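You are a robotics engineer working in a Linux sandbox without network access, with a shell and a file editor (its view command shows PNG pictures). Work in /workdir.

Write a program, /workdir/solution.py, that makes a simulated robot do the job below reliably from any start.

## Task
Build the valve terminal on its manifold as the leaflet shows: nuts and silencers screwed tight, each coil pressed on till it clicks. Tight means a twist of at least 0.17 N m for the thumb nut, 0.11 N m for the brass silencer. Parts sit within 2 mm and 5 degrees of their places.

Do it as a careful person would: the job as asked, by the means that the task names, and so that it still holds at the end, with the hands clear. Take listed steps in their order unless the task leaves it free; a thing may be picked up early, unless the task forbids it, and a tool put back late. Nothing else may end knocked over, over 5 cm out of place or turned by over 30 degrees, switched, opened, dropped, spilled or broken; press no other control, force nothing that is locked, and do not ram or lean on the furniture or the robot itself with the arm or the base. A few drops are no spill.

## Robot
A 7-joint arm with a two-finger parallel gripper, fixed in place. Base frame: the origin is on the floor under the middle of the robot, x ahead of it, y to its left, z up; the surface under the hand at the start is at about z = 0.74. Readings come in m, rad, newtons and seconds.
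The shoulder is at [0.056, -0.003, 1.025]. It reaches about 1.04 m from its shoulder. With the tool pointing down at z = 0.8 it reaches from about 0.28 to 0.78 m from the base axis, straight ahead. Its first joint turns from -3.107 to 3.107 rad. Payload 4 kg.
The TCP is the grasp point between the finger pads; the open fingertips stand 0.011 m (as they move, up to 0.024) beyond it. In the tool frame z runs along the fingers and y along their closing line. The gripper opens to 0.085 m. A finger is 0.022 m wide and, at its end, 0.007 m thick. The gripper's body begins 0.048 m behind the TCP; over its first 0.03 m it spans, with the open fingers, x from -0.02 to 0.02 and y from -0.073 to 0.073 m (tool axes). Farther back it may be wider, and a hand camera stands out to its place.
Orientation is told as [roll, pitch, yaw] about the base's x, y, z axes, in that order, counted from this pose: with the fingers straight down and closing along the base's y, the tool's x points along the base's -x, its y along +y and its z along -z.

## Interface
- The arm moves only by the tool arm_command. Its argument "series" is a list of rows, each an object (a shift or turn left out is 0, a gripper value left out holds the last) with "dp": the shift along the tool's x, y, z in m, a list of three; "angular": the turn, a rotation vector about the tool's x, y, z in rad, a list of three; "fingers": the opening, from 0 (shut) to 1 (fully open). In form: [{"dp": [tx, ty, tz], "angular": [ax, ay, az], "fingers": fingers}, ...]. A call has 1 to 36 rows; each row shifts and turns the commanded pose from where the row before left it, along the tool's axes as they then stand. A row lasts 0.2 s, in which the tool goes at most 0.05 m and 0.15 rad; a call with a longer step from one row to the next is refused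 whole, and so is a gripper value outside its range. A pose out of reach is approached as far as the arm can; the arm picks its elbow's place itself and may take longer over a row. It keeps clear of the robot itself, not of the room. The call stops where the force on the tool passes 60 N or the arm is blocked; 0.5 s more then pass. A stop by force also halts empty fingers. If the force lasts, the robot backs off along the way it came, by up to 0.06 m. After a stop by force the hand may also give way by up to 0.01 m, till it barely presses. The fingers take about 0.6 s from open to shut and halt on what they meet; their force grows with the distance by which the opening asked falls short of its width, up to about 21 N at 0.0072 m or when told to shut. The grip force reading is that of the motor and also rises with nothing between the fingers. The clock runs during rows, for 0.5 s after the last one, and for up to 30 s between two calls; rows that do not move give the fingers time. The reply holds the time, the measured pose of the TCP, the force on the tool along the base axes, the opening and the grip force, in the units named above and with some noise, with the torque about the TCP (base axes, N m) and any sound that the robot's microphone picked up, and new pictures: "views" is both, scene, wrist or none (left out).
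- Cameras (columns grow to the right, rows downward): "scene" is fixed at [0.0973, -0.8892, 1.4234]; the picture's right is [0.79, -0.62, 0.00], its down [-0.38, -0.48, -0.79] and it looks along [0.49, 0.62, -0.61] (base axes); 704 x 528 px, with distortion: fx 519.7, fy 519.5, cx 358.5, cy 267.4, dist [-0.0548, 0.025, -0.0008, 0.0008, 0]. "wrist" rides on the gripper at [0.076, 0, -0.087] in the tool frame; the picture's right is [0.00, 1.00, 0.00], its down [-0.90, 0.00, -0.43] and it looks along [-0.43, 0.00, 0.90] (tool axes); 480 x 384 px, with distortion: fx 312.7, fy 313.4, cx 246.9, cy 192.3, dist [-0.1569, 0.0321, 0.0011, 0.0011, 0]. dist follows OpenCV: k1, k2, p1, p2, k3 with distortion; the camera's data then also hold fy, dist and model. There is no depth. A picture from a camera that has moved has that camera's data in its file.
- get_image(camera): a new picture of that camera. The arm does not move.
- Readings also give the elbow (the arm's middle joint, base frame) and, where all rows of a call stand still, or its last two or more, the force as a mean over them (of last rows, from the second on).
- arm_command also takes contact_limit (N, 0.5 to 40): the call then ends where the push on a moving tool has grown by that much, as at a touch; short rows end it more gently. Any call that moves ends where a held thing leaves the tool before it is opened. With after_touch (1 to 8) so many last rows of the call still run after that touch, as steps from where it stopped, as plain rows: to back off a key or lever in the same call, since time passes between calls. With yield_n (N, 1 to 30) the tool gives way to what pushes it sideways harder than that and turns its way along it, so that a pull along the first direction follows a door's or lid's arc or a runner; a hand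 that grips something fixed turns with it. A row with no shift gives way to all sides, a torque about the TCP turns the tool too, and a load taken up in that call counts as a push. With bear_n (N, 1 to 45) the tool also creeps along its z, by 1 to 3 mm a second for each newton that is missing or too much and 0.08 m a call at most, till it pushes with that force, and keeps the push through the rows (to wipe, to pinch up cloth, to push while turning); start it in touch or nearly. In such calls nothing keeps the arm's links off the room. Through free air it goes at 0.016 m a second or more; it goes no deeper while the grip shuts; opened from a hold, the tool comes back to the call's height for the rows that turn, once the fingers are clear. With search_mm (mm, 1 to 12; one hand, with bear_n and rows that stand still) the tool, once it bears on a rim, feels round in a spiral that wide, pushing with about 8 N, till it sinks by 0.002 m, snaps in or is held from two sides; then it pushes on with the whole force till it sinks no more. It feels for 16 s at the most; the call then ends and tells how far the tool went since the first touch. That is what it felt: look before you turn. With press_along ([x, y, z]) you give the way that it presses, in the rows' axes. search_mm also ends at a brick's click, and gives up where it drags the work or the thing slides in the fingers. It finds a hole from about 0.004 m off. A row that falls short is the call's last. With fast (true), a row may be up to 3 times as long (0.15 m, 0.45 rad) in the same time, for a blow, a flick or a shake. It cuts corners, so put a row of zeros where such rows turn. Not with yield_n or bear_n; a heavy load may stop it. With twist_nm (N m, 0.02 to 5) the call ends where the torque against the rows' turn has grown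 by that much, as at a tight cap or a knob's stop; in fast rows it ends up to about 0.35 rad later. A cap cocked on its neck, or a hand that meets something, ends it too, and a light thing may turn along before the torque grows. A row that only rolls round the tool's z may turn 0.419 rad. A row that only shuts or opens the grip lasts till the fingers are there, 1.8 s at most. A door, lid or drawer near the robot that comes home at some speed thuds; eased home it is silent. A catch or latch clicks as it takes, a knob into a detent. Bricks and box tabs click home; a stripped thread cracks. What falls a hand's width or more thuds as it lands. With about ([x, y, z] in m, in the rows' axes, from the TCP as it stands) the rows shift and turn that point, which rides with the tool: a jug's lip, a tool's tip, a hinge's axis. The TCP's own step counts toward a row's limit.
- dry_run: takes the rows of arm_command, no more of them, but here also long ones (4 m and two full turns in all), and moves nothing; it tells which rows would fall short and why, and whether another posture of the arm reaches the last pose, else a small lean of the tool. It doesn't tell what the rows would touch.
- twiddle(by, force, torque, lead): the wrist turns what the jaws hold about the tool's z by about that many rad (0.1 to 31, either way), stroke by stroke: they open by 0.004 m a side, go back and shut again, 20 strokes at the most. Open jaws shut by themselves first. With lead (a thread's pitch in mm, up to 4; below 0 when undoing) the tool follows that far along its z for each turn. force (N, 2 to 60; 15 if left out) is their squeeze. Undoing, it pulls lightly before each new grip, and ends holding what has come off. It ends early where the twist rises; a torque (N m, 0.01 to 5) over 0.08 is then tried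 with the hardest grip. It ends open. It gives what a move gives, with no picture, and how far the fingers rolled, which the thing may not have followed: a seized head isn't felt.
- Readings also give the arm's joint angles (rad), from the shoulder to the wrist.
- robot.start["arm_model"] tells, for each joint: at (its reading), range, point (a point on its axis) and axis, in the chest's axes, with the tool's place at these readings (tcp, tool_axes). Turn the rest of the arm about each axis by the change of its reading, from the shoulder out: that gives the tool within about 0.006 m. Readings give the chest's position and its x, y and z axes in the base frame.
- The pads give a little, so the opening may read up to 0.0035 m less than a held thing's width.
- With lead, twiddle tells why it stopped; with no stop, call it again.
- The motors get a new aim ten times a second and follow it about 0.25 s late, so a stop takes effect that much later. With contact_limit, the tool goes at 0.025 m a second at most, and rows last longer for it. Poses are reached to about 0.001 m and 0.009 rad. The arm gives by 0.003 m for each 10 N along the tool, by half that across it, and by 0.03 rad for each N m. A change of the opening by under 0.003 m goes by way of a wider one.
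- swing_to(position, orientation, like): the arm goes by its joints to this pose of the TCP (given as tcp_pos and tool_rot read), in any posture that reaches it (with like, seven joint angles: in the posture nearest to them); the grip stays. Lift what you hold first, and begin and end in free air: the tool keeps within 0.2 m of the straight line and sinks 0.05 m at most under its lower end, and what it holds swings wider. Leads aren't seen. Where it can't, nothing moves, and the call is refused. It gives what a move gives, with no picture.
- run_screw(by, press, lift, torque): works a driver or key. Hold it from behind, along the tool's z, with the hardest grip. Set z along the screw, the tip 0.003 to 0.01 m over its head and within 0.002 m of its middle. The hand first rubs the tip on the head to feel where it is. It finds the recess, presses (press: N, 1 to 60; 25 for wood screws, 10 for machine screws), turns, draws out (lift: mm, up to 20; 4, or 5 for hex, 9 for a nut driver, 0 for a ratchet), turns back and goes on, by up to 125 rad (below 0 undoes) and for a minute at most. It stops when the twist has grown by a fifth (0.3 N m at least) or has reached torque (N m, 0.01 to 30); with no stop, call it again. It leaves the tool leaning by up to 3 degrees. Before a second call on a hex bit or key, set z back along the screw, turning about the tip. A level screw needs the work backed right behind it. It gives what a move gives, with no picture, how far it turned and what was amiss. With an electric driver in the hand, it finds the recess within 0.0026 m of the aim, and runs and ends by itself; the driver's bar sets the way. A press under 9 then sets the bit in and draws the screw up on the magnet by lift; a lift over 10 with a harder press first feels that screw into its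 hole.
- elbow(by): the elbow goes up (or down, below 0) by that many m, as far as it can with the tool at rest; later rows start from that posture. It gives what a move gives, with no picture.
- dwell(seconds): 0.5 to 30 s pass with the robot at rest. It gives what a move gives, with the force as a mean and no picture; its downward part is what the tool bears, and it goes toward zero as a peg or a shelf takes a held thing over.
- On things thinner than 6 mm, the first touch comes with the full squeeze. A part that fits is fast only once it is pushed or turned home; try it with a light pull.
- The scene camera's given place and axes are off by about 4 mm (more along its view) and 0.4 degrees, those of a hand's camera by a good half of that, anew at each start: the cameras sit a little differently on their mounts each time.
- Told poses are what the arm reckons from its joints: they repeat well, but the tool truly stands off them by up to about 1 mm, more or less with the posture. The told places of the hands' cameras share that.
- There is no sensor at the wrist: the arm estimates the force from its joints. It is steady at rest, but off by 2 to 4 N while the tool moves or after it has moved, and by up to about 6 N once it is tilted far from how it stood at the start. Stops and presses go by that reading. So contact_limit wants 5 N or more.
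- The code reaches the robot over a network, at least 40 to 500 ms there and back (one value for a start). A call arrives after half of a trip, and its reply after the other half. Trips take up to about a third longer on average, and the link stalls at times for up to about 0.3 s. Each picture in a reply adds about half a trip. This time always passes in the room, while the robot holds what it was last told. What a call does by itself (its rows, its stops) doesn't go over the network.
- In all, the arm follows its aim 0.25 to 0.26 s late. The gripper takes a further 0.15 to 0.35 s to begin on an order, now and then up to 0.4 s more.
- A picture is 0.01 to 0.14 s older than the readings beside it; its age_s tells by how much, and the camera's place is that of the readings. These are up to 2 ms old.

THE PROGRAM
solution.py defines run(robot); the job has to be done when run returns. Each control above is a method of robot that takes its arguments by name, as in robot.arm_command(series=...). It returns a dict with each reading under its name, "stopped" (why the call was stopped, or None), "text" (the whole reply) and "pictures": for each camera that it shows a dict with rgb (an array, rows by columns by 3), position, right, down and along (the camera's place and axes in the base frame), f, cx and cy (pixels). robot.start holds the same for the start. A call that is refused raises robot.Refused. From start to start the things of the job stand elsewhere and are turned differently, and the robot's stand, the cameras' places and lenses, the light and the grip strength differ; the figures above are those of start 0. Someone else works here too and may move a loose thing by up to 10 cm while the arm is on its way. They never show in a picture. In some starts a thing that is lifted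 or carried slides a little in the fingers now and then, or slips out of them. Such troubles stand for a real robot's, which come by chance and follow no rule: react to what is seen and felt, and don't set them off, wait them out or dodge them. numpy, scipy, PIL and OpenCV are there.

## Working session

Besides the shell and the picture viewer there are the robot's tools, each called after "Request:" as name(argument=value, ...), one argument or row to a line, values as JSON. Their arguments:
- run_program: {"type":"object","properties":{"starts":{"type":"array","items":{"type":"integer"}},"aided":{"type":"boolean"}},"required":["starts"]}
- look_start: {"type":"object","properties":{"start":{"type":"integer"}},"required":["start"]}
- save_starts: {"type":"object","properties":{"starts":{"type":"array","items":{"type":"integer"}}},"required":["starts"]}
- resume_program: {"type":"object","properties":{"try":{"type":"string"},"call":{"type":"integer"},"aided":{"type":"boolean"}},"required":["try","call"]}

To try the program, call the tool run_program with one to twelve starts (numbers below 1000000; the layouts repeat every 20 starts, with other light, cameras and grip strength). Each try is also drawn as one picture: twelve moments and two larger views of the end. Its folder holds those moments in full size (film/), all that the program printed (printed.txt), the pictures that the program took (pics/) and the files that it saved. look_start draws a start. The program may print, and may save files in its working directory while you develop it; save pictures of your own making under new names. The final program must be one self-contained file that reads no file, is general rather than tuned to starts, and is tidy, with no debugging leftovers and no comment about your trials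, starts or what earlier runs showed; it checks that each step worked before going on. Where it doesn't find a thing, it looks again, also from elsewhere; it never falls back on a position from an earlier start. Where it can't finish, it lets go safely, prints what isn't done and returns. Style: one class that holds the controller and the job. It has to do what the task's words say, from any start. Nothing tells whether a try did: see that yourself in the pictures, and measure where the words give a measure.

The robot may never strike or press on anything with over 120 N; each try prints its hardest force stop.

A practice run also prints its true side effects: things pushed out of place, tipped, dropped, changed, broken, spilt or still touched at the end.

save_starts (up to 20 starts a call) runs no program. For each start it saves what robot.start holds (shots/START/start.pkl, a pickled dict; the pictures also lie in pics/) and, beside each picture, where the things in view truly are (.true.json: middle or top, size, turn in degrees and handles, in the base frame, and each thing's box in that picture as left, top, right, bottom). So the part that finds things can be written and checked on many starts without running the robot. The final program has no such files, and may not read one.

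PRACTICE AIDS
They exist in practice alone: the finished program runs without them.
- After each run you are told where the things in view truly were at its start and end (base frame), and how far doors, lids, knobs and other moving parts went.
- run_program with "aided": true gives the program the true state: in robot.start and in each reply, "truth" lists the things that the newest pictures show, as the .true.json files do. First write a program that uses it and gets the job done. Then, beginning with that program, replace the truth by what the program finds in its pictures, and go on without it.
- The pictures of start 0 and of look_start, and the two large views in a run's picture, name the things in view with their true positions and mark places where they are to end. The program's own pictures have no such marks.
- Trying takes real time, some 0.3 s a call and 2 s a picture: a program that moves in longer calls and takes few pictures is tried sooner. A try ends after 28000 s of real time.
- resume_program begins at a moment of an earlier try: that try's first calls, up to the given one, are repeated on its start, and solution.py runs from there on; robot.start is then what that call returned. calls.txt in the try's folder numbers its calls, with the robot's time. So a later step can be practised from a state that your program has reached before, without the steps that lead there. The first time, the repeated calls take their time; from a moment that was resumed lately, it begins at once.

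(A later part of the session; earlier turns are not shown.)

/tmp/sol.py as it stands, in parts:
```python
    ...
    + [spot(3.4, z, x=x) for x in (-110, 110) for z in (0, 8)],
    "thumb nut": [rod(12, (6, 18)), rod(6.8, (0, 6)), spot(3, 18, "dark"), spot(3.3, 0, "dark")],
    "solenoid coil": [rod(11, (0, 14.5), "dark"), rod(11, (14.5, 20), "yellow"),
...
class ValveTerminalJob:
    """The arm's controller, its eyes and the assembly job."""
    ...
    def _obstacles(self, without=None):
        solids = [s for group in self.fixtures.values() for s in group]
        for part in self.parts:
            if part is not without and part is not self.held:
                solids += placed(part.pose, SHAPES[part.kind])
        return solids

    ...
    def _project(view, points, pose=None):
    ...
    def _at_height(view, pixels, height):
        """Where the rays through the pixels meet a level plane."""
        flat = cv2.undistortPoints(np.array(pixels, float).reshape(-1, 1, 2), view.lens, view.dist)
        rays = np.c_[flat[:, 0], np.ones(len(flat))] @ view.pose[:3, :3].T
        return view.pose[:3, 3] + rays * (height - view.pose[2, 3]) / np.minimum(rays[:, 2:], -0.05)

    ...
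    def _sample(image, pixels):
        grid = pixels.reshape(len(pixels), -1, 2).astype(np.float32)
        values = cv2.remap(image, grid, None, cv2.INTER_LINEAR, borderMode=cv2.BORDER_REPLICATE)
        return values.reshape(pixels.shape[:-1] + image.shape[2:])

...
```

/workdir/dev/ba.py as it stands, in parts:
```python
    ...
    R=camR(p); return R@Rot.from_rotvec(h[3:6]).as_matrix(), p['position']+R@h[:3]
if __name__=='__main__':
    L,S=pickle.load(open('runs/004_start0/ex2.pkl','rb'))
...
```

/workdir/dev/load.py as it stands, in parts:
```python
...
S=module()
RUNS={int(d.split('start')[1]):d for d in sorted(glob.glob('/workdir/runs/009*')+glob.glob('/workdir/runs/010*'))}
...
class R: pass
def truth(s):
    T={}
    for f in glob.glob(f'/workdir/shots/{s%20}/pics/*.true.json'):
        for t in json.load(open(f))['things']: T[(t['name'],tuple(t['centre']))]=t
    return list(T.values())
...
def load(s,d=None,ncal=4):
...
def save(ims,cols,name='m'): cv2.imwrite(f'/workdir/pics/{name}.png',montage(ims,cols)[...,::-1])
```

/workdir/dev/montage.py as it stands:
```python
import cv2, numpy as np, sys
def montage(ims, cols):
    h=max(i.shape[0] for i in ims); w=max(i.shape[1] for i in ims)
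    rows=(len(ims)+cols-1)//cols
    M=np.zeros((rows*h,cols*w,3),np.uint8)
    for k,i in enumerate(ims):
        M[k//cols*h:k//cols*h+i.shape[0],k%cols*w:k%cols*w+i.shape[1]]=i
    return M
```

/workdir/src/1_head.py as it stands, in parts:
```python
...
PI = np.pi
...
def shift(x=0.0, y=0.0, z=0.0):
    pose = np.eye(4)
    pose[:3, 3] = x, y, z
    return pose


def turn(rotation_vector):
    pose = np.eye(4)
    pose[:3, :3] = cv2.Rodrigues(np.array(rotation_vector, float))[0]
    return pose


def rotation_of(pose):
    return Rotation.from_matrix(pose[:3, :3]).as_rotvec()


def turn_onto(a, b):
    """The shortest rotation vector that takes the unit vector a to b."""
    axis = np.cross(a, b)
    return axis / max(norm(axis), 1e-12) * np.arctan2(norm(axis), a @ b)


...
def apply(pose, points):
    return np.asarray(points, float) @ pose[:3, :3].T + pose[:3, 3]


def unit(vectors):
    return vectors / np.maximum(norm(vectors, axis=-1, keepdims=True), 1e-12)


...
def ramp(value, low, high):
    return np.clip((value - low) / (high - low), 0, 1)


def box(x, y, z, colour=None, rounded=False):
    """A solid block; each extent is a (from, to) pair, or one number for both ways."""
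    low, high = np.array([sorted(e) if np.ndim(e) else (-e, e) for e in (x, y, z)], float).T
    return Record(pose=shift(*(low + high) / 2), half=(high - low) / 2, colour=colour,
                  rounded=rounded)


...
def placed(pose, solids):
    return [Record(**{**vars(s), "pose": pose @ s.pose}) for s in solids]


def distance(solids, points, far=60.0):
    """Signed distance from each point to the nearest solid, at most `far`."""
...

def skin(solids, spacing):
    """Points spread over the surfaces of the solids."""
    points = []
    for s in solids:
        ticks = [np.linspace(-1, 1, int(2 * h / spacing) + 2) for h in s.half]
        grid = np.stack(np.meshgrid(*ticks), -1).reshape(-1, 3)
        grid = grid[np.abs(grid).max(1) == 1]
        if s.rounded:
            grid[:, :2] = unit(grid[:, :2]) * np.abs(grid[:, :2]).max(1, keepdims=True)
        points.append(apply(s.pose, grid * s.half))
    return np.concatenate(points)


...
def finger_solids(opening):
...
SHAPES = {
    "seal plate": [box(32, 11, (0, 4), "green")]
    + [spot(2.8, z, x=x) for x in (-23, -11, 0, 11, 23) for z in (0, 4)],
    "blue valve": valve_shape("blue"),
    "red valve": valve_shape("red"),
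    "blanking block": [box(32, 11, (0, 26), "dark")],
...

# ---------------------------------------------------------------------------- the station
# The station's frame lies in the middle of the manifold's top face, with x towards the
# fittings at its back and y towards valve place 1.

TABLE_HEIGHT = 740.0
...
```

View /workdir/pics/m.png

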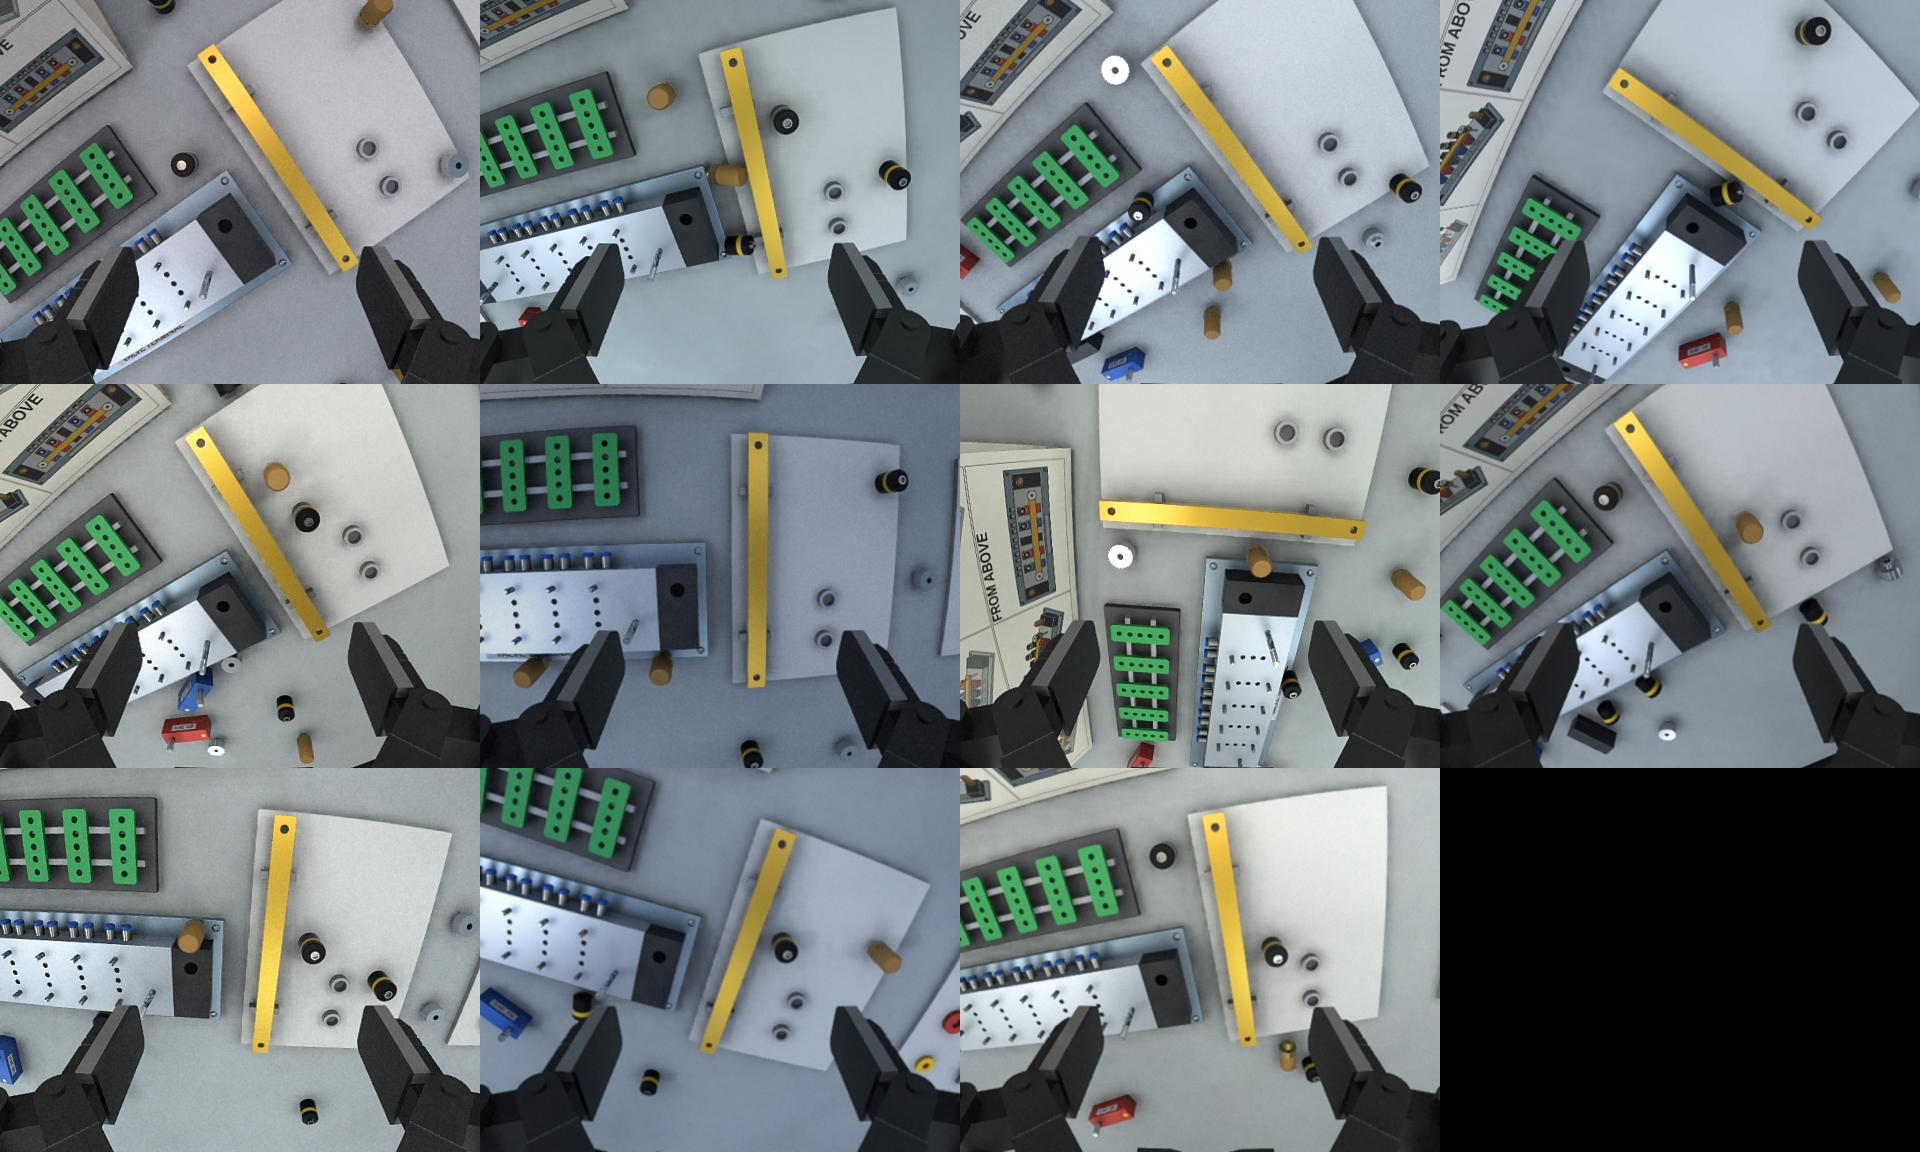

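```bash
cd /workdir/dev && python - <<'E'
from load import *
import pickle
ims=[];far=[]
D={}
for s in sorted(RUNS):
    j,V=load(s); D[s]=(j.station,j.mount)
    for t in truth(s):
        if t['name']!='thumb nut': continue
        c=np.array(t['centre'])*1000
        for k,v in enumerate(V):
            u=j._project(v,c); r=np.linalg.norm(c-v.pose[:3,3])
            if 25<u[0]<455 and 25<u[1]<240 and r<400:
                h=int(313*26/r); im=cv2.getRectSubPix(v.rgb,(2*h,2*h),tuple(u)); im=cv2.resize(im,(120,120),interpolation=cv2.INTER_CUBIC)
                cv2.putText(im,f'{s}.{k} {int(r)}',(2,10),0,0.35,(255,0,0)); (ims if r<260 else far).append(im)
print(len(ims),len(far))
save(ims+far,14)
E
```

```text
45 49
```

View /workdir/pics/m.png

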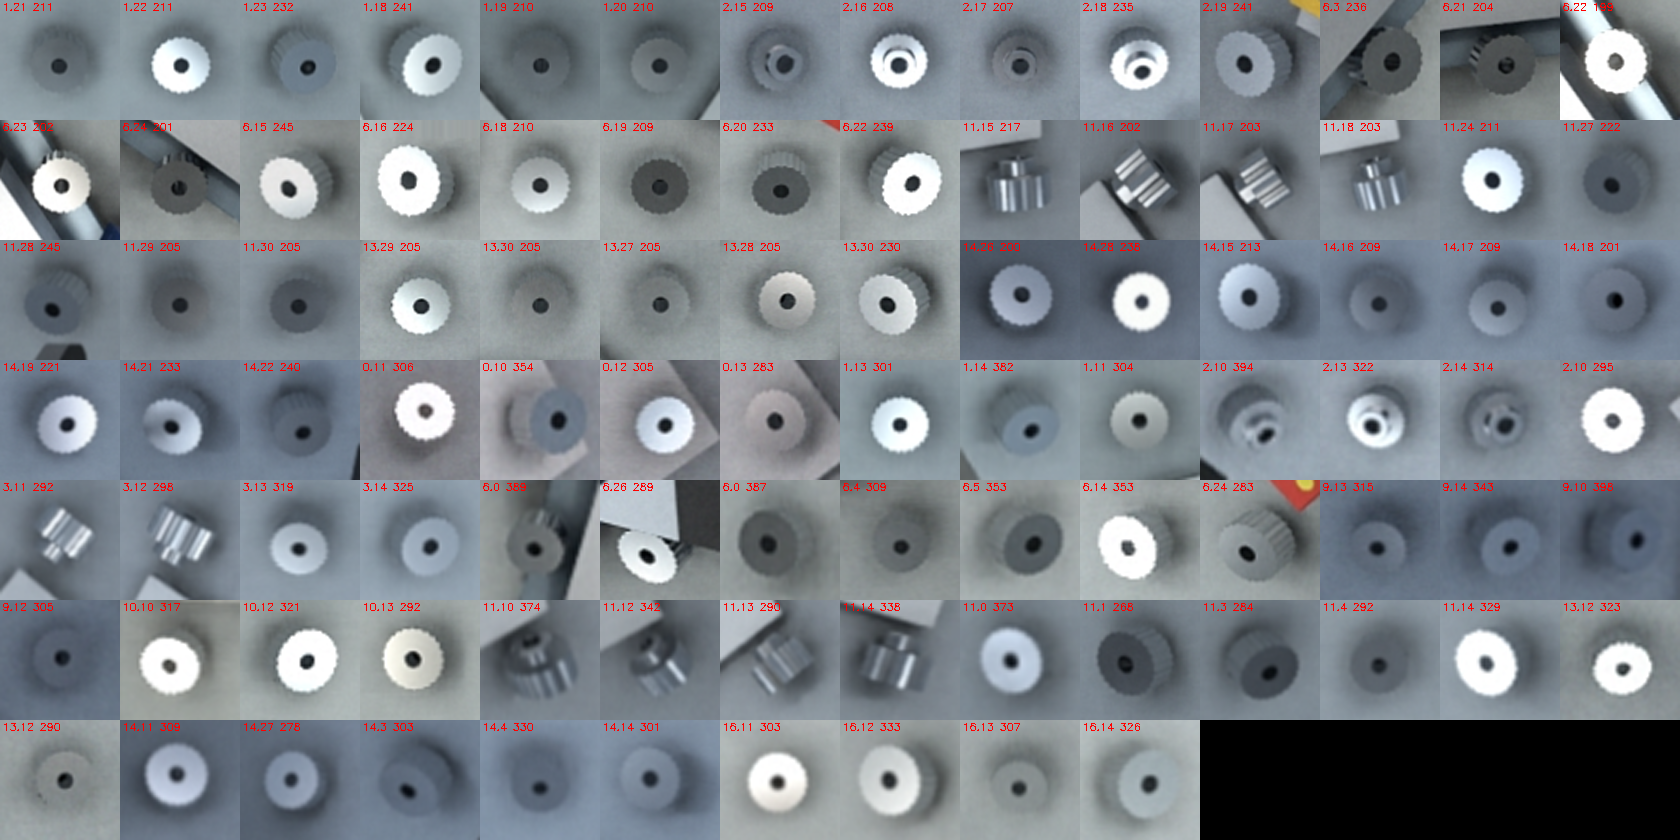

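```bash
cd /workdir && python - <<'E'
s=open('src/1_head.py').read()
s=s.replace('''def skin(solids, spacing):''','''def trace(solids, eye, points):
    """At what share of the way to each point the ray from the eye meets a solid, and which."""
    shares, indices = np.full(len(points), np.inf), np.full(len(points), -1)
    rays = points - eye
    for index, s in enumerate(solids):
        origin = (eye - s.pose[:3, 3]) @ s.pose[:3, :3]
        ray = s.pose[:3, :3].T @ rays.T + 1e-9
        middle, spread = -origin[:, None] / ray, s.half[:, None] / np.abs(ray)
        if s.rounded:
            square = ray[0] ** 2 + ray[1] ** 2
            middle[:2] = -(origin[:2] @ ray[:2]) / square
            inside = middle[0] ** 2 - (origin[:2] @ origin[:2] - s.half[0] ** 2) / square
            spread[:2] = np.sqrt(np.maximum(inside, 0))
        enters, leaves = (middle - spread).max(0), (middle + spread).min(0)
        hit = (enters < leaves) & (enters > 0) & (enters < shares)
        shares[hit], indices[hit] = enters[hit], index
    return shares, indices


def edges(solids, eye, spacing):
    """Points along the solids' edges and outlines as seen from the eye, with the edges' ways."""
    points, ways = [], []
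    for s in solids:
        half, lines = s.half + 0.01, []
        if s.rounded:
            angles = np.linspace(0, 2 * PI, max(14, int(6 * half[0] / spacing)), endpoint=False)
            ring = np.c_[np.cos(angles), np.sin(angles), 0 * angles]
            for z in (-half[2], half[2]) if half[2] > 0.5 else (half[2] * np.sign(
                    (eye - s.pose[:3, 3]) @ s.pose[:3, 2]),):
                points.append(apply(s.pose, ring * half + z * Z))
                ways.append(ring[:, [1, 0, 2]] * (-1, 1, 1) @ s.pose[:3, :3].T)
            x, y, _ = (eye - s.pose[:3, 3]) @ s.pose[:3, :3]
            spread = np.arccos(min(half[0] / max(np.hypot(x, y), 1e-6), 1))
            lines = [(np.array([np.cos(a), np.sin(a), 0]), 2)
                     for a in np.arctan2(y, x) + np.array([spread, -spread])]
        else:
            lines = [(np.roll((0, a, b), k), k) for k in range(3) for a in (-1, 1) for b in (-1, 1)]
        for middle, k in lines:
            count = int(2 * half[k] / spacing)
            ticks = (2 * np.arange(count) + 1 - count) / max(count, 1)
            points.append(apply(s.pose, (middle + np.outer(ticks, np.eye(3)[k])) * half))
            ways.append(np.broadcast_to(s.pose[:3, k], (count, 3)))
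    return np.concatenate(points), np.concatenate(ways)


def skin(solids, spacing):''')
open('src/1_head.py','w').write(s)
E
cd dev; cat >> load.py <<'E'
MID={'seal plate':2,'blue valve':23,'red valve':23,'blanking block':13,'clamp bar':4,'thumb nut':9,'solenoid coil':13.5,'brass silencer':21}
def tpose(t):
    yaw=np.radians(t['yaw']+(0 if t['name']=='clamp bar' else 90))
    return S.shift(*np.array(t['centre'])*1000)@S.turn(yaw*S.Z)@S.shift(z=-MID[t['name']])
_C={}
def cached(s):
    f=f'/tmp/c{s}.pkl'
    j=S.ValveTerminalJob.__new__(S.ValveTerminalJob)
    if not os.path.exists(f):
        j,V=load(s); pickle.dump((j.station,j.mount,[vars(v) for v in V],vars(j.scene)),open(f,'wb'))
    r=R(); r.start=pickle.load(open(f'/workdir/shots/{s%20}/start.pkl','rb')); r.start.setdefault('stopped',None)
    j=S.ValveTerminalJob(r); j.station,j.mount,V,sc=pickle.load(open(f,'rb')); j.scene=S.Record(**sc)
    return j,[S.Record(**v) for v in V]
E
python - <<'E'
from load import *
import matplotlib; matplotlib.use('Agg'); import matplotlib.pyplot as plt
C={}
for s in sorted(RUNS):
    j,V=cached(s)
    white=np.median(np.concatenate([v.rgb[::8,::8].reshape(-1,3) for v in V[:4]]),axis=0)
    w2=np.median(V[4].rgb[:240],axis=(0,1)); print(s,white,w2,white/w2)
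    for v in V:
        img=cv2.GaussianBlur(v.rgb,(0,0),0.7)
        C.setdefault('all',[]).append((img[:240:12,::12]/white).reshape(-1,3))
        for t in truth(s):
            if t['name'] not in MID or t['tilt']>0: continue
            P=tpose(t); sol=S.placed(P,S.SHAPES[t['name']]); pts=S.skin(sol,4); eye=v.pose[:3,3]
            u=j._project(v,pts)
            if not (u.min()>5 and u[:,0].max()<475 and u[:,1].max()<240): continue
            cols=np.array([str(x.colour) for x in sol]+['bg'])
            lab=[cols[S.trace(sol,eye,pts+d)[1]] for d in (0,1.8*v.pose[:3,0],-1.8*v.pose[:3,0],1.8*v.pose[:3,1],-1.8*v.pose[:3,1])]
            ok=np.all([l==lab[0] for l in lab],0)
            c=j._sample(img,u)/white
            for l in set(lab[0][ok]): C.setdefault(t['name'][:5]+' '+l,[]).append(c[ok&(lab[0]==l)])
fig,ax=plt.subplots(1,2,figsize=(18,9))
for k in sorted(C):
    c=np.concatenate(C[k]); c=c[np.random.permutation(len(c))[:(30000 if k=='all' else 1200)]]
    l=np.log(c+0.06); 
    ax[0].scatter(l[:,0]-l[:,1],l[:,2]-l[:,1],s=2,label=k,c='0.7' if k=='all' else None); ax[1].scatter(l[:,2]-l[:,0],c.max(1),s=2,c='0.7' if k=='all' else None)
ax[0].legend(markerscale=6); ax[0].set_xlabel('r/g'); ax[0].set_ylabel('b/g'); ax[1].set_xlabel('b/r'); ax[0].grid(); ax[1].grid()
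plt.tight_layout(); plt.savefig('/workdir/pics/m.png',dpi=90)
E
```

```text
Traceback (most recent call last):
  File "<stdin>", line 2, in <module>
ModuleNotFoundError: No module named 'matplotlib'
```

```bash
cd /workdir/dev; cat > col.py <<'E'
from load import *
C={}
for s in sorted(RUNS):
    j,V=cached(s)
    white=np.median(np.concatenate([v.rgb[::8,::8].reshape(-1,3) for v in V[:4]]),axis=0)
    w2=np.median(V[4].rgb[:240],axis=(0,1)); print(s,white,w2,white/w2)
    for v in V:
        img=cv2.GaussianBlur(v.rgb,(0,0),0.7)
        C.setdefault('all',[]).append((img[:240:12,::12]/white).reshape(-1,3))
        for t in truth(s):
            if t['name'] not in MID or t['tilt']>0: continue
            P=tpose(t); sol=S.placed(P,S.SHAPES[t['name']]); pts=S.skin(sol,4); eye=v.pose[:3,3]
            u=j._project(v,pts)
            if not (u.min()>5 and u[:,0].max()<475 and u[:,1].max()<240): continue
            cols=np.array([str(x.colour) for x in sol]+['bg'])
            lab=[cols[S.trace(sol,eye,pts+d)[1]] for d in (0,1.8*v.pose[:3,0],-1.8*v.pose[:3,0],1.8*v.pose[:3,1],-1.8*v.pose[:3,1])]
            ok=np.all([l==lab[0] for l in lab],0)
            c=j._sample(img,u)/white
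            for l in set(lab[0][ok]): C.setdefault(t['name'][:5]+' '+l,[]).append(c[ok&(lab[0]==l)])
A=np.full((800,800,3),255,np.uint8); B=A.copy()
for g in np.arange(-2,2.1,0.5):
    p=int(400+g*200); A[p:p+1]=220; A[:,p:p+1]=220; B[:,p:p+1]=220; cv2.putText(A,str(g),(p,795),0,.4,(0,0,0)); cv2.putText(A,str(-g),(0,p),0,.4,(0,0,0))
for g in np.arange(0,2,0.25): B[799-int(g*400)]=220; cv2.putText(B,str(g),(0,799-int(g*400)),0,.4,(0,0,0))
pal=[(190,190,190),(0,0,0),(120,120,255),(0,0,255),(255,160,0),(128,64,0),(255,0,255),(0,200,200),(200,200,0),(255,120,120),(255,0,0),(0,128,128),(128,0,128),(0,200,0),(90,90,0),(0,90,0),(255,220,0),(0,255,150),(100,100,100),(50,0,200)]
for n,k in enumerate(sorted(C)):
    c=np.concatenate(C[k]); N=len(c); c=c[np.random.permutation(len(c))[:(40000 if k=='all' else 2000)]]
    l=np.log(c+0.06); a,b=l[:,0]-l[:,1],l[:,2]-l[:,1]
    print(k,N,'r/g',np.percentile(a,[5,50,95]),'b/g',np.percentile(b,[5,50,95]),'max',np.percentile(c.max(1),[5,50,95]))
    A[np.clip(400-b*200,0,799).astype(int),np.clip(400+a*200,0,799).astype(int)]=pal[n]
    B[np.clip(799-c.max(1)*400,0,799).astype(int),np.clip(400+(b-a)*200,0,799).astype(int)]=pal[n]
    cv2.putText(A,k,(620,15+15*n),0,.45,pal[n])
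save([A,B],2)
E
python col.py
```

```text
0 [124. 130. 137.] [138. 143. 152.] [0.9  0.91 0.9 ]
1 [126. 141. 146.] [139. 155. 163.] [0.91 0.91 0.9 ]
2 [126. 139. 148.] [148. 161. 173.] [0.85 0.86 0.86]
3 [128. 142. 151.] [136. 150. 163.] [0.94 0.95 0.93]
6 [144. 152. 149.] [139. 145. 146.] [1.04 1.05 1.02]
9 [107. 122. 139.] [129. 145. 166.] [0.83 0.84 0.84]
10 [151. 163. 159.] [163. 173. 172.] [0.93 0.94 0.92]
11 [118. 130. 135.] [138. 149. 159.] [0.86 0.87 0.85]
13 [143. 154. 154.] [155. 165. 168.] [0.92 0.93 0.92]
14 [115. 130. 147.] [133. 151. 170.] [0.86 0.86 0.86]
16 [151. 161. 159.] [162. 171. 172.] [0.93 0.94 0.92]
all 212800 r/g [-0.04  0.02  0.11] b/g [-0.14  0.01  0.06] max [0.5  1.1  1.57]
blank dark 8012 r/g [-0.01  0.03  0.07] b/g [0.   0.03 0.06] max [0.27 0.45 0.62]
blue  None 1086 r/g [-0.33 -0.01  0.07] b/g [-0.05  0.06  0.5 ] max [0.68 0.88 1.74]
blue  bg 2 r/g [-0.01  0.04  0.09] b/g [-0.11 -0.02  0.07] max [1.01 1.19 1.38]
blue  blue 11487 r/g [-0.5  -0.39 -0.04] b/g [0.16 0.51 0.57] max [0.57 1.08 1.41]
blue  yellow 98 r/g [0.01 0.07 0.09] b/g [-0.85 -0.61 -0.18] max [1.21 1.47 1.65]
clamp None 16 r/g [0.06 0.23 0.3 ] b/g [-1.17 -0.46 -0.04] max [0.44 0.61 0.67]
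clamp yellow 1155 r/g [0.12 0.24 0.27] b/g [-0.94 -0.89 -0.61] max [1.17 1.41 1.69]
red v None 1518 r/g [-0.    0.09  0.83] b/g [-0.06  0.01  0.04] max [0.66 0.86 1.77]
red v bg 2 r/g [0.14 0.17 0.2 ] b/g [-0.01 -0.   -0.  ] max [0.87 0.87 0.87]
red v red 15398 r/g [0.24 0.91 1.05] b/g [-0.12 -0.08  0.02] max [0.64 1.17 1.61]
red v yellow 132 r/g [0.08 0.12 0.27] b/g [-0.88 -0.75 -0.58] max [1.36 1.53 1.69]
seal  None 2689 r/g [-1.28 -0.84 -0.29] b/g [-0.83 -0.53 -0.21] max [0.12 0.34 0.58]
seal  bg 8 r/g [-0.21 -0.08  0.  ] b/g [-0.13 -0.06 -0.  ] max [0.49 0.53 0.66]
seal  green 22230 r/g [-0.79 -0.73 -0.65] b/g [-0.53 -0.5  -0.45] max [0.89 1.05 1.13]
solen None 2491 r/g [0.03 0.07 0.11] b/g [-0.1  -0.06 -0.02] max [0.34 0.8  1.69]
solen dark 13345 r/g [-0.04  0.02  0.08] b/g [-0.09  0.04  0.1 ] max [0.14 0.21 0.39]
solen yellow 65 r/g [0.15 0.17 0.2 ] b/g [-0.94 -0.72 -0.58] max [0.53 0.75 0.99]
thumb None 12411 r/g [-0.02  0.02  0.08] b/g [-0.04  0.02  0.06] max [0.57 0.92 2.02]
thumb dark 287 r/g [-0.13 -0.05  0.07] b/g [-0.01  0.07  0.14] max [0.13 0.31 0.68]
```

View /workdir/pics/m.png

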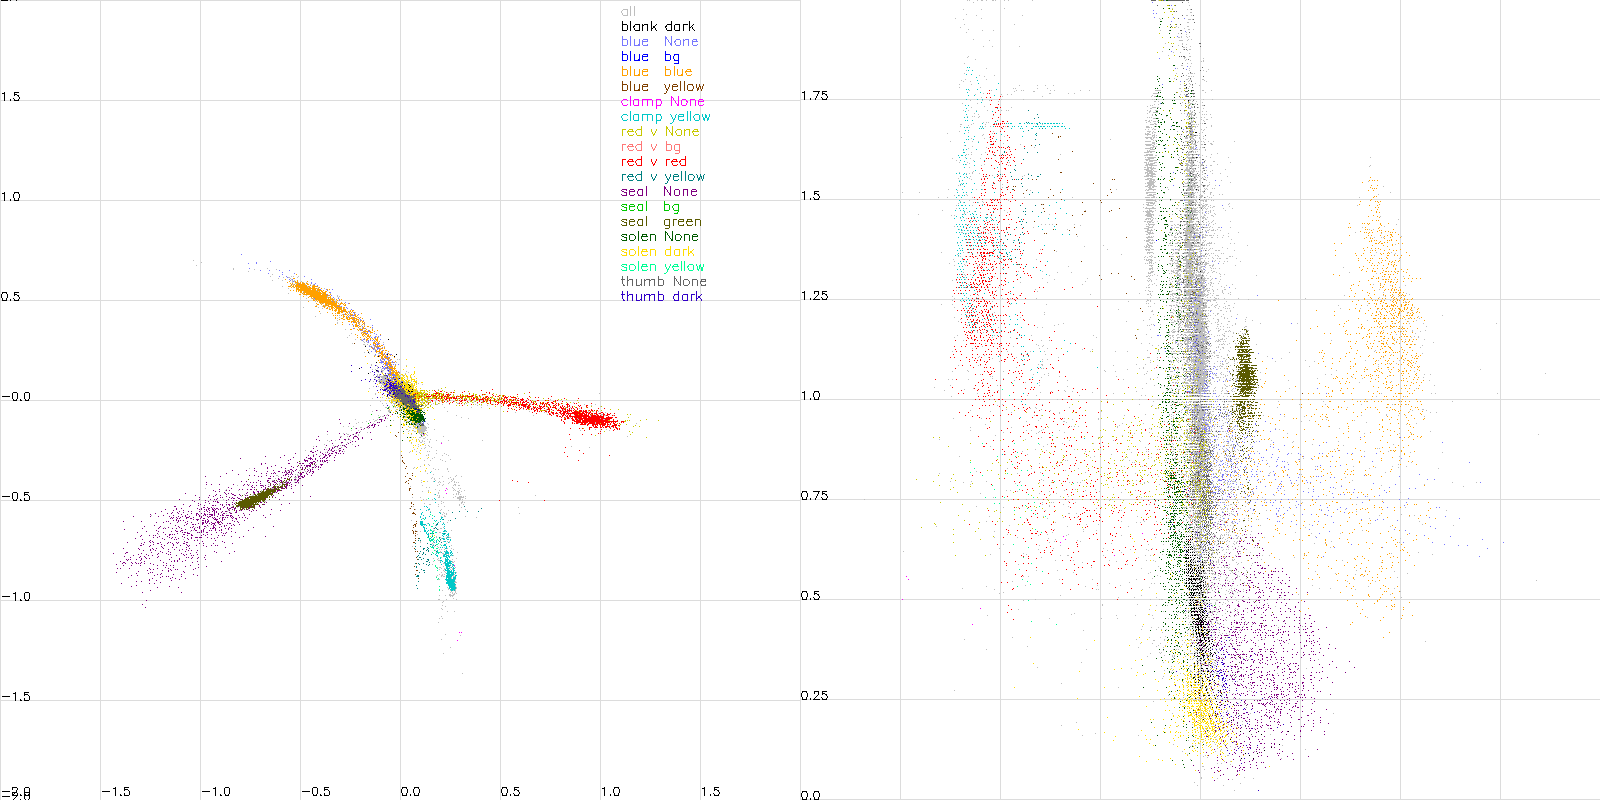

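```bash
cd /workdir && python - <<'E'
s=open('src/1_head.py').read()
s=s.replace('''

# ---------------------------------------------------------------------------- the station''','''
NEEDED = {"seal plate": 5, "clamp bar": 1, "blue valve": 2, "red valve": 2, "brass silencer": 2,
          "solenoid coil": 4, "blanking block": 1, "thumb nut": 2}
SKINS = {kind: skin(shape, 4.0) for kind, shape in SHAPES.items()}
MIDDLES = {kind: (points.min(0) + points.max(0)) / 2 for kind, points in SKINS.items()}

# Each colour as log(red / green) + j log(blue / green) against the bench, with its spread of hue.
HUES = {"green": (-0.73 - 0.5j, 0.3), "blue": (-0.42 + 0.53j, 0.35), "red": (0.95 - 0.1j, 0.3),
        "yellow": (0.15 - 0.85j, 0.16), "brown": (0.32 - 0.48j, 0.13)}


def is_round(kind):
    return SHAPES[kind][0].rounded


def middle_of(part):
    return apply(part.pose, MIDDLES[part.kind])


def rest_attitudes(kind):
    """The ways a part may rest, in groups from the usual to the rare."""
    def spun(tilt, count, span=2 * PI):
        return [turn(k * span / count * Z) @ turn(tilt) for k in range(count)]

    if is_round(kind):
        return [[np.eye(4), turn(PI * Y)], spun(PI / 2 * Y, 16), spun(PI / 4 * Y, 10)]
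    if "valve" in kind:
        return [spun(0 * X, 24), spun(PI / 2 * X, 24) + spun(-PI / 2 * X, 24)]
    if kind == "blanking block":
        return [spun(0 * X, 12, PI), spun(PI / 2 * X, 12, PI)]
    return [spun(0 * X, 48 if kind == "clamp bar" else 12, PI)]


# ---------------------------------------------------------------------------- the station''')
open('src/1_head.py','w').write(s)
E
cat > src/3_parts.py <<'E'

    # ------------------------------------------------------------------------ finding parts

    def _prepare(self, view):
        """Adds to a view its colour maps and its field of edges (as doubled angles)."""
        if hasattr(view, "maps"):
            return
        view.smooth = cv2.GaussianBlur((view.rgb / self.white).astype(np.float32), (0, 0), 0.7)
        red, green, blue = np.moveaxis(np.log(view.smooth + 0.06), 2, 0)
        chroma = red - green + 1j * (blue - green)
        view.maps = {}
        for colour, (hue, spread) in HUES.items():
            ratio = chroma / hue
            view.maps[colour] = (ramp(ratio.real, 0.25, 0.65) * ramp(
                np.abs(np.angle(ratio)), spread + 0.08, spread)).astype(np.float32)
        view.maps["dark"] = (ramp(view.smooth.max(2), 0.78, 0.36)
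                             * ramp(np.abs(chroma), 0.45, 0.25)).astype(np.float32)
        slopes = [cv2.Sobel(view.smooth, -1, *order, scale=1 / 8) for order in ((1, 0), (0, 1))]
        field = ((slopes[0] + 1j * slopes[1]) ** 2).sum(2)
        field /= np.abs(field) + 0.03 ** 2
        view.edges = np.dstack([field.real, field.imag]).astype(np.float32)
        view.wide_edges = cv2.GaussianBlur(view.edges, (0, 0), 1.2)
        view.hand = placed(view.tool, finger_solids(view.opening)) if view.on_wrist else []

    def _in_frame(self, view, points, margin=3):
        pixels = self._project(view, points)
        return ((pixels > margin) & (pixels < np.array(view.rgb.shape[1::-1]) - margin)).all(-1)

    def _outline(self, shape, pose, view, others=(), spacing=1.6):
        """The shape's edge points that show in a view, and the colours on their two sides."""
        solids, eye = placed(pose, shape), view.pose[:3, 3]
        points, ways = edges(solids, eye, spacing)
        own = trace(solids, eye, points)[0] > 1 - 0.4 / norm(pose[:3, 3] - eye)
        points, ways = points[own], ways[own]
        shown = self._in_frame(view, points) & (trace(others, eye, points)[0] > 0.99)
        across = unit(np.cross(ways, points - eye))[shown]
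        points = points[shown]
        beside = points + np.array([-0.7, 0.7, -2.0, 2.0])[:, None, None] * across
        palette = np.array([s.colour or "metal" for s in solids] + [""])
        sides = palette[trace(solids, eye, beside.reshape(-1, 3))[1]].reshape(4, -1)
        crowded = (sides[0] == sides[1]) & (sides[2] != sides[3])
        return Record(points=points, across=across, sides=sides[:2], crowded=crowded,
                      share=shown.mean())

    def _match(self, view, outline, offsets=np.zeros((1, 2)), coarse=False):
        """How well edges and colours bear an outline out (0 to 1), for each pixel offset."""
        pixels = self._project(view, outline.points)
        normals = unit(self._project(view, outline.points + outline.across) - pixels)
        pixels = pixels[:, None] + offsets
        doubled = np.c_[normals[:, 0] ** 2 - normals[:, 1] ** 2, 2 * normals.prod(1)]
        field = self._sample(view.wide_edges if coarse else view.edges, pixels)
        edge_match = np.einsum("nok,nk->o", field, doubled) / len(pixels)
        colour_match, count = 0.0, 0
        for colour in set(outline.sides.ravel()) & set(view.maps):
            for side, sign in ((0, -1), (1, 1)):
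                inside = outline.sides[side] == colour
                rim = inside & (outline.sides[1 - side] != colour)
                step = sign * 1.8 * normals[:, None]
                for chosen, way in ((inside, 1), (rim, -1)):
                    if chosen.any():
                        shade = self._sample(view.maps[colour], (pixels + way * step)[chosen])
                        colour_match += way * shade.sum(0)
                count += inside.sum()
        weight = min(count / 24, 0.5)
        return (1 - weight) * edge_match + weight * colour_match / max(count, 1)

    def _edge_offsets(self, view, outline, reach):
        """How far across each outline point the pictured edge lies, and how sure that is."""
        ticks = np.arange(-reach - 1.2, reach + 1.3, 0.3)
        pixels = self._project(view, outline.points[:, None] + ticks[:, None] * outline.across[:, None])
        shades = self._sample(view.smooth, pixels)
        steps = norm(shades[:, 4:] - shades[:, :-4], axis=2)
        rim = outline.sides[0] != outline.sides[1]
        agreement = np.zeros_like(steps)
        for colour in set(outline.sides.ravel()) & set(view.maps):
            sign = 1.0 * (outline.sides[1] == colour) - (outline.sides[0] == colour)
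            shade = self._sample(view.maps[colour], pixels)
            agreement += sign[:, None] * (shade[:, 4:] - shade[:, :-4])
        coloured = rim & np.isin(outline.sides, list(view.maps)).any(0)
        ticks, rows = ticks[3:-3], np.arange(len(steps))
        left, centre, right = steps[:, :-2], steps[:, 1:-1], steps[:, 2:]
        worth = centre / (centre + 0.08) * (centre >= np.maximum(left, right))
        worth *= np.where(coloured[:, None], 0.3 + 1.2 * ramp(agreement[:, 1:-1], 0, 0.4), 0.8)
        best = (worth * np.exp(-0.5 * (ticks / reach) ** 2)).argmax(1)
        left, centre, right = left[rows, best], centre[rows, best], right[rows, best]
        offsets = ticks[best] + 0.15 * (right - left) / np.maximum(2 * centre - left - right, 1e-6)
        return offsets, worth[rows, best] ** 2 * ~outline.crowded

    def _fit(self, kind, pose, views, others, slack, reaches=(4.0, 2.5, 1.5, 1.0), axes=np.eye(3)):
        """Moves a pose till the shape's edges lie on those in the views.

        `slack` says how far the middle may shift along `axes` and the part turn about them.
        """
        centre = apply(pose, MIDDLES[kind])
        stiffness, moved = np.diag(np.array(slack, float) ** -2), np.zeros(6)
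        for reach in reaches:
            rows, offsets, weights = [], [], []
            for view in views:
                outline = self._outline(SHAPES[kind], pose, view, others + view.hand)
                if len(outline.points):
                    found, sure = self._edge_offsets(view, outline, reach)
                    rows.append(np.c_[outline.across @ axes,
                                      np.cross(outline.points - centre, outline.across) @ axes])
                    offsets.append(found)
                    weights.append(sure * (250 / norm(centre - view.pose[:3, 3])) ** 2)
            if not rows:
                break
            rows, offsets, weights = map(np.concatenate, (rows, offsets, weights))
            step = np.zeros(6)
            for width in (reach, 0.5 * reach, 0.35 * reach, 0.35 * reach):
                weighted = rows.T * weights / (1 + ((offsets - rows @ step) / width) ** 2)
                step = np.linalg.solve(weighted @ rows + stiffness,
                                       weighted @ offsets - stiffness @ moved)
            moved += step
            pose = shift(*centre + axes @ step[:3]) @ turn(axes @ step[3:]) @ shift(*-centre) @ pose
            centre = centre + axes @ step[:3]
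        return pose

    def _judge(self, kind, pose, views, others):
        """The mean match of a pose over the views, and how much of the part they show in all."""
        total = shown = 0.0
        for view in views:
            outline = self._outline(SHAPES[kind], pose, view, others + view.hand)
            if outline.share > 0.3:
                total += outline.share * self._match(view, outline)[0]
                shown += outline.share
        return total / max(shown, 1e-6), shown

    def _views_of(self, point, views):
        """The few nearest views that have a point in their frame and clear of the fingers."""
        views = [v for v in views if self._in_frame(v, point) and norm(point - v.pose[:3, 3]) < 440
                 and trace(v.hand, v.pose[:3, 3], point[None])[1][0] < 0]
        return sorted(views, key=lambda v: norm(point - v.pose[:3, 3]))[:3]

    def _around(self, point, without=None):
        """The solids that may hide or touch a part at this point."""
        return [s for s in self._obstacles(without)
                if norm(s.pose[:3, 3] - point) < norm(s.half) + 130]

    def _measure(self, kind, pose, views, others):
        """A resting part's pose and match; it is set square where it all but stands or lies."""
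        pose = self._fit(kind, pose, views, others, (8, 8, 3, 0.15, 0.15, 0.3))
        up = pose[2, :3]
        if is_round(kind) and abs(up[2]) < 0.7:
            square = unit(up * (1, 1, 0))
        else:
            square = np.eye(3)[np.abs(up).argmax()] * np.sign(up[np.abs(up).argmax()])
        match, shown = self._judge(kind, pose, views, others)
        if up @ square > np.cos(0.2):
            middle = MIDDLES[kind]
            level = pose @ shift(*middle) @ turn(turn_onto(square, up)) @ shift(*-middle)
            level = self._fit(kind, level, views, others, (3, 3, 2, 1e-4, 1e-4, 0.1), (1.5, 1.0))
            level_match = self._judge(kind, level, views, others)[0]
            if up @ square > np.cos(0.05) or level_match > match - 0.025:
                pose, match = level, level_match
        return Record(kind=kind, pose=pose, match=match, shown=shown, built=False)

    def _cover(self, view, solids):
        """A map that is 0 where the solids show in a view and 1 elsewhere."""
        free = np.ones(view.rgb.shape[:2], np.float32)
        for s in solids:
            points = skin([s], 15)
            points = points[(points - view.pose[:3, 3]) @ view.pose[:3, 2] > 20]
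            if len(points) and self._in_frame(view, points, -40).any():
                hull = cv2.convexHull(np.int32(self._project(view, points).round()))
                cv2.fillConvexPoly(free, hull, 0)
        return cv2.erode(free, np.ones((5, 5)))

    def _seeds(self, view, kind):
        """Pixels about which the view shows something of this kind that isn't known yet."""
        colours = {s.colour for s in SHAPES[kind][:2]} - {None}
        known = [s for s in self._obstacles()
                 if s.colour in colours | {"mixed"} or (not colours and s.colour != "ground")]
        free = self._cover(view, known + view.hand)
        pixels_per_mm = 0.9 * view.lens[0, 0] / (view.pose[2, 3] - TABLE_HEIGHT)
        if colours:
            size = max(0.4 * SHAPES[kind][0].half[0], 6) * pixels_per_mm
            marks = sum(view.maps[colour] for colour in colours) * free
            heat, least = cv2.GaussianBlur(marks, (0, 0), size), 1.8 * pixels_per_mm / size
        else:
            size, field = 4 * pixels_per_mm, view.edges * free[..., None]
            heat = (cv2.GaussianBlur(norm(field, axis=2), (0, 0), size)
                    - 0.7 * norm(cv2.GaussianBlur(field, (0, 0), size), axis=2))
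            least = 0.24
        peaks = cv2.dilate(heat, np.ones((int(4 * size) | 1,) * 2))
        return [pixel[::-1] for pixel in np.argwhere((heat >= peaks) & (heat > least))]

    def _on_bench(self, point):
        x, y, _ = apply(inv(self.station), point)
        return -340 < x < 400 and -475 < y < 520 and norm(point[:2]) > 230

    def _identify(self, kind, view, pixel, views):
        """The part of this kind that best explains what shows about a pixel, or None."""
        eye, ground = view.pose[:3, 3], self._at_height(view, pixel, TABLE_HEIGHT + 12)[0]
        if not self._on_bench(ground) or norm(ground - eye) > 420:
            return None
        others = self._around(ground)
        rise = MIDDLES[kind][2]
        share = trace(others, eye - rise * Z, ground[None] - rise * Z)[0][0]
        middle = eye + min(share, 1.02) * (ground - eye)
        views = self._views_of(middle, views)
        span = (10 if is_round(kind) else 14) * view.lens[0, 0] / norm(middle - eye)
        ticks = np.arange(-span, span + 1, 1.5 if is_round(kind) else 2.5)
        offsets = np.stack(np.meshgrid(ticks, ticks), -1).reshape(-1, 2)
        best = None
        for rarity, attitudes in enumerate(rest_attitudes(kind)):
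            trials = []
            for attitude in attitudes:
                centred = attitude @ shift(*-MIDDLES[kind])
                height = middle[2] - rise - apply(centred, SKINS[kind])[:, 2].min()
                pose = shift(*self._at_height(view, pixel, height)[0]) @ centred
                outline = self._outline(SHAPES[kind], pose, view, view.hand, 2.5)
                if outline.share > 0.5:
                    matches = self._match(view, outline, offsets, coarse=True)
                    place = self._at_height(view, pixel + offsets[matches.argmax()], height)[0]
                    trials.append((matches.max(), shift(*place) @ centred))
            for match, pose in sorted(trials, key=lambda trial: -trial[0])[:3]:
                if match > 0.2 and views:
                    part = self._measure(kind, pose, views, others)
                    part.merit = part.match - 0.03 * (part.pose[2, 2] < 0.9)
                    if self._rests(part, others) and (not best or part.merit > best.merit):
                        best = part
            if best and best.match > 0.62:
                break
        return best

    @staticmethod
    def _rests(part, others):
        """Whether a part is borne by something and sunk into nothing."""
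        gaps = distance(others, apply(part.pose, SKINS[part.kind]))
        return part.shown > 0.5 and -5 < gaps.min() < 20
E
cd dev; cat > per1.py <<'E'
from load import *
import time
def setup(s):
    j,V=cached(s)
    j.white=np.median(np.concatenate([v.rgb[::8,::8].reshape(-1,3) for v in V[:4]]),axis=0)
    for v in V: j._prepare(v)
    j.fixtures={'table':[S.box(2000,2000,(0,740),'ground')],'manifold':S.placed(j.station,S.MANIFOLD)}
    return j,V
def draw(j,v,parts,scale=2,img=None):
    im=cv2.resize(v.rgb,None,fx=scale,fy=scale,interpolation=cv2.INTER_CUBIC) if img is None else img
    for p in parts:
        if np.linalg.norm(p.pose[:3,3]-v.pose[:3,3])>900: continue
        sh=p.shape if hasattr(p,'shape') else S.SHAPES[p.kind]
        o=j._outline(sh,p.pose,v,[])
        for u in j._project(v,o.points): cv2.circle(im,tuple(np.int32(((u+.5)*scale-.5).round())),0,(255,0,255),-1)
        if len(o.points) and hasattr(p,'match'): cv2.putText(im,f'{p.match:.2f}',tuple(np.int32(j._project(v,o.points).max(0)*scale)),0,.4,(255,0,0))
    return im
def crop(j,v,p,size=160,mm=45,over=True):
    c=S.middle_of(p); u=j._project(v,c); h=313*mm/np.linalg.norm(c-v.pose[:3,3]); k=size/2/h
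    im=cv2.warpAffine(v.rgb,np.array([[k,0,size/2-k*u[0]],[0,k,size/2-k*u[1]]]),(size,size),flags=cv2.INTER_CUBIC)
    if over:
        o=j._outline(S.SHAPES[p.kind],p.pose,v,[])
        for q in j._project(v,o.points): cv2.circle(im,tuple(np.int32(((q-u)*k+size/2).round())),0,(255,0,255),-1)
    return im
if __name__=='__main__':
    E={}; rng=np.random.default_rng(0); ims=[]
    for s in (1,2,6,11,13,14):
        j,V=setup(s)
        for t in truth(s):
            if t['name'] not in MID or t['tilt']>0: continue
            P=tpose(t); k=t['name']; c=S.apply(P,S.MIDDLES[k]); vs=j._views_of(c,V)[:2]
            if len(vs)<2: continue
            P0=S.shift(*rng.normal(0,1.2,3))@P@S.turn(rng.normal(0,.03,3))
            t0=time.time(); p=j._measure(k,P0,vs,j._around(c)); dt=time.time()-t0
            d=np.linalg.inv(P)@p.pose; e=S.middle_of(p)-c
            E.setdefault(k,[]).append(np.r_[e,np.degrees(np.arccos(min(1,d[2,2]))),np.degrees(S.rotation_of(d)[2]),p.match,dt])
            if np.linalg.norm(e)>1.8 or d[2,2]<.999 or p.match<.4:
                print(s,k,E[k][-1]); ims+= [crop(j,v,p) for v in vs]
    for k,e in E.items(): e=np.array(e); print(k,len(e),'mean',e.mean(0),'std',e.std(0))
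    if ims: save(ims,10)
E
python per1.py
```

```text
1 seal plate [ 0.79 -1.58 -2.45  0.    0.5   0.77  0.09]
1 blanking block [ 0.04 -0.9  -1.84  0.    0.4   0.72  0.04]
1 blue valve [-0.56 -0.13 -1.92  0.   -0.44  0.8   0.06]
1 clamp bar [ 2.62 -2.9  -5.95 16.61  0.13  0.91  0.05]
2 blue valve [-0.21  1.07 -1.64  0.    0.11  0.8   0.05]
2 blanking block [ 0.72  1.79 -1.4   0.   -0.38  0.76  0.04]
2 blue valve [-0.58  1.41 -2.41  0.    0.14  0.7   0.05]
6 thumb nut [ 1.05 -0.18  0.61 10.59  1.8   0.46  0.04]
6 solenoid coil [-0.3  -1.27  0.35  3.7   0.26  0.81  0.05]
11 red valve [ 0.89  0.75 -1.46  0.   -0.26  0.81  0.05]
11 clamp bar [ 1.34  0.97 -0.27  9.72 -0.2   0.86  0.07]
13 thumb nut [-2.08 -1.55  0.12 14.65 -2.09  0.78  0.02]
13 thumb nut [ 0.48 -2.73  0.47 11.98 -1.35  0.78  0.02]
13 solenoid coil [-0.33 -0.07 -1.91  0.    0.64  0.72  0.04]
14 red valve [-0.61  0.11 -2.03  0.    0.11  0.81  0.05]
14 blanking block [-0.23  0.78 -1.86  0.   -0.14  0.75  0.03]
14 clamp bar [ 0.7   2.77 -2.01  9.1   0.19  0.83  0.07]
14 solenoid coil [-1.23 -0.64 -4.72  0.    0.2   0.78  0.04]
seal plate 30 mean [ 0.19  0.34 -0.26  0.    0.11  0.75  0.08] std [0.49 0.48 0.52 0.   0.23 0.02 0.01]
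red valve 10 mean [ 0.2   0.09 -0.9   0.   -0.23  0.8   0.05] std [0.58 0.37 0.78 0.   0.43 0.03 0.  ]
blanking block 5 mean [ 0.2   0.45 -0.95  0.   -0.1   0.73  0.04] std [0.34 0.88 1.   0.   0.31 0.04 0.  ]
blue valve 7 mean [-0.18  0.46 -1.1   0.   -0.04  0.78  0.05] std [0.41 0.52 0.88 0.   0.19 0.05 0.  ]
clamp bar 6 mean [ 0.8   0.19 -1.42  5.9  -0.07  0.84  0.07] std [0.94 1.7  2.14 6.38 0.19 0.06 0.01]
thumb nut 10 mean [ 0.05 -0.3  -0.28  3.72 -0.57  0.71  0.04] std [0.81 1.03 0.59 5.76 1.86 0.09 0.01]
solenoid coil 12 mean [-0.04 -0.2  -0.91  0.31  0.4   0.75  0.05] std [0.55 0.51 1.39 1.02 1.61 0.05 0.  ]
```

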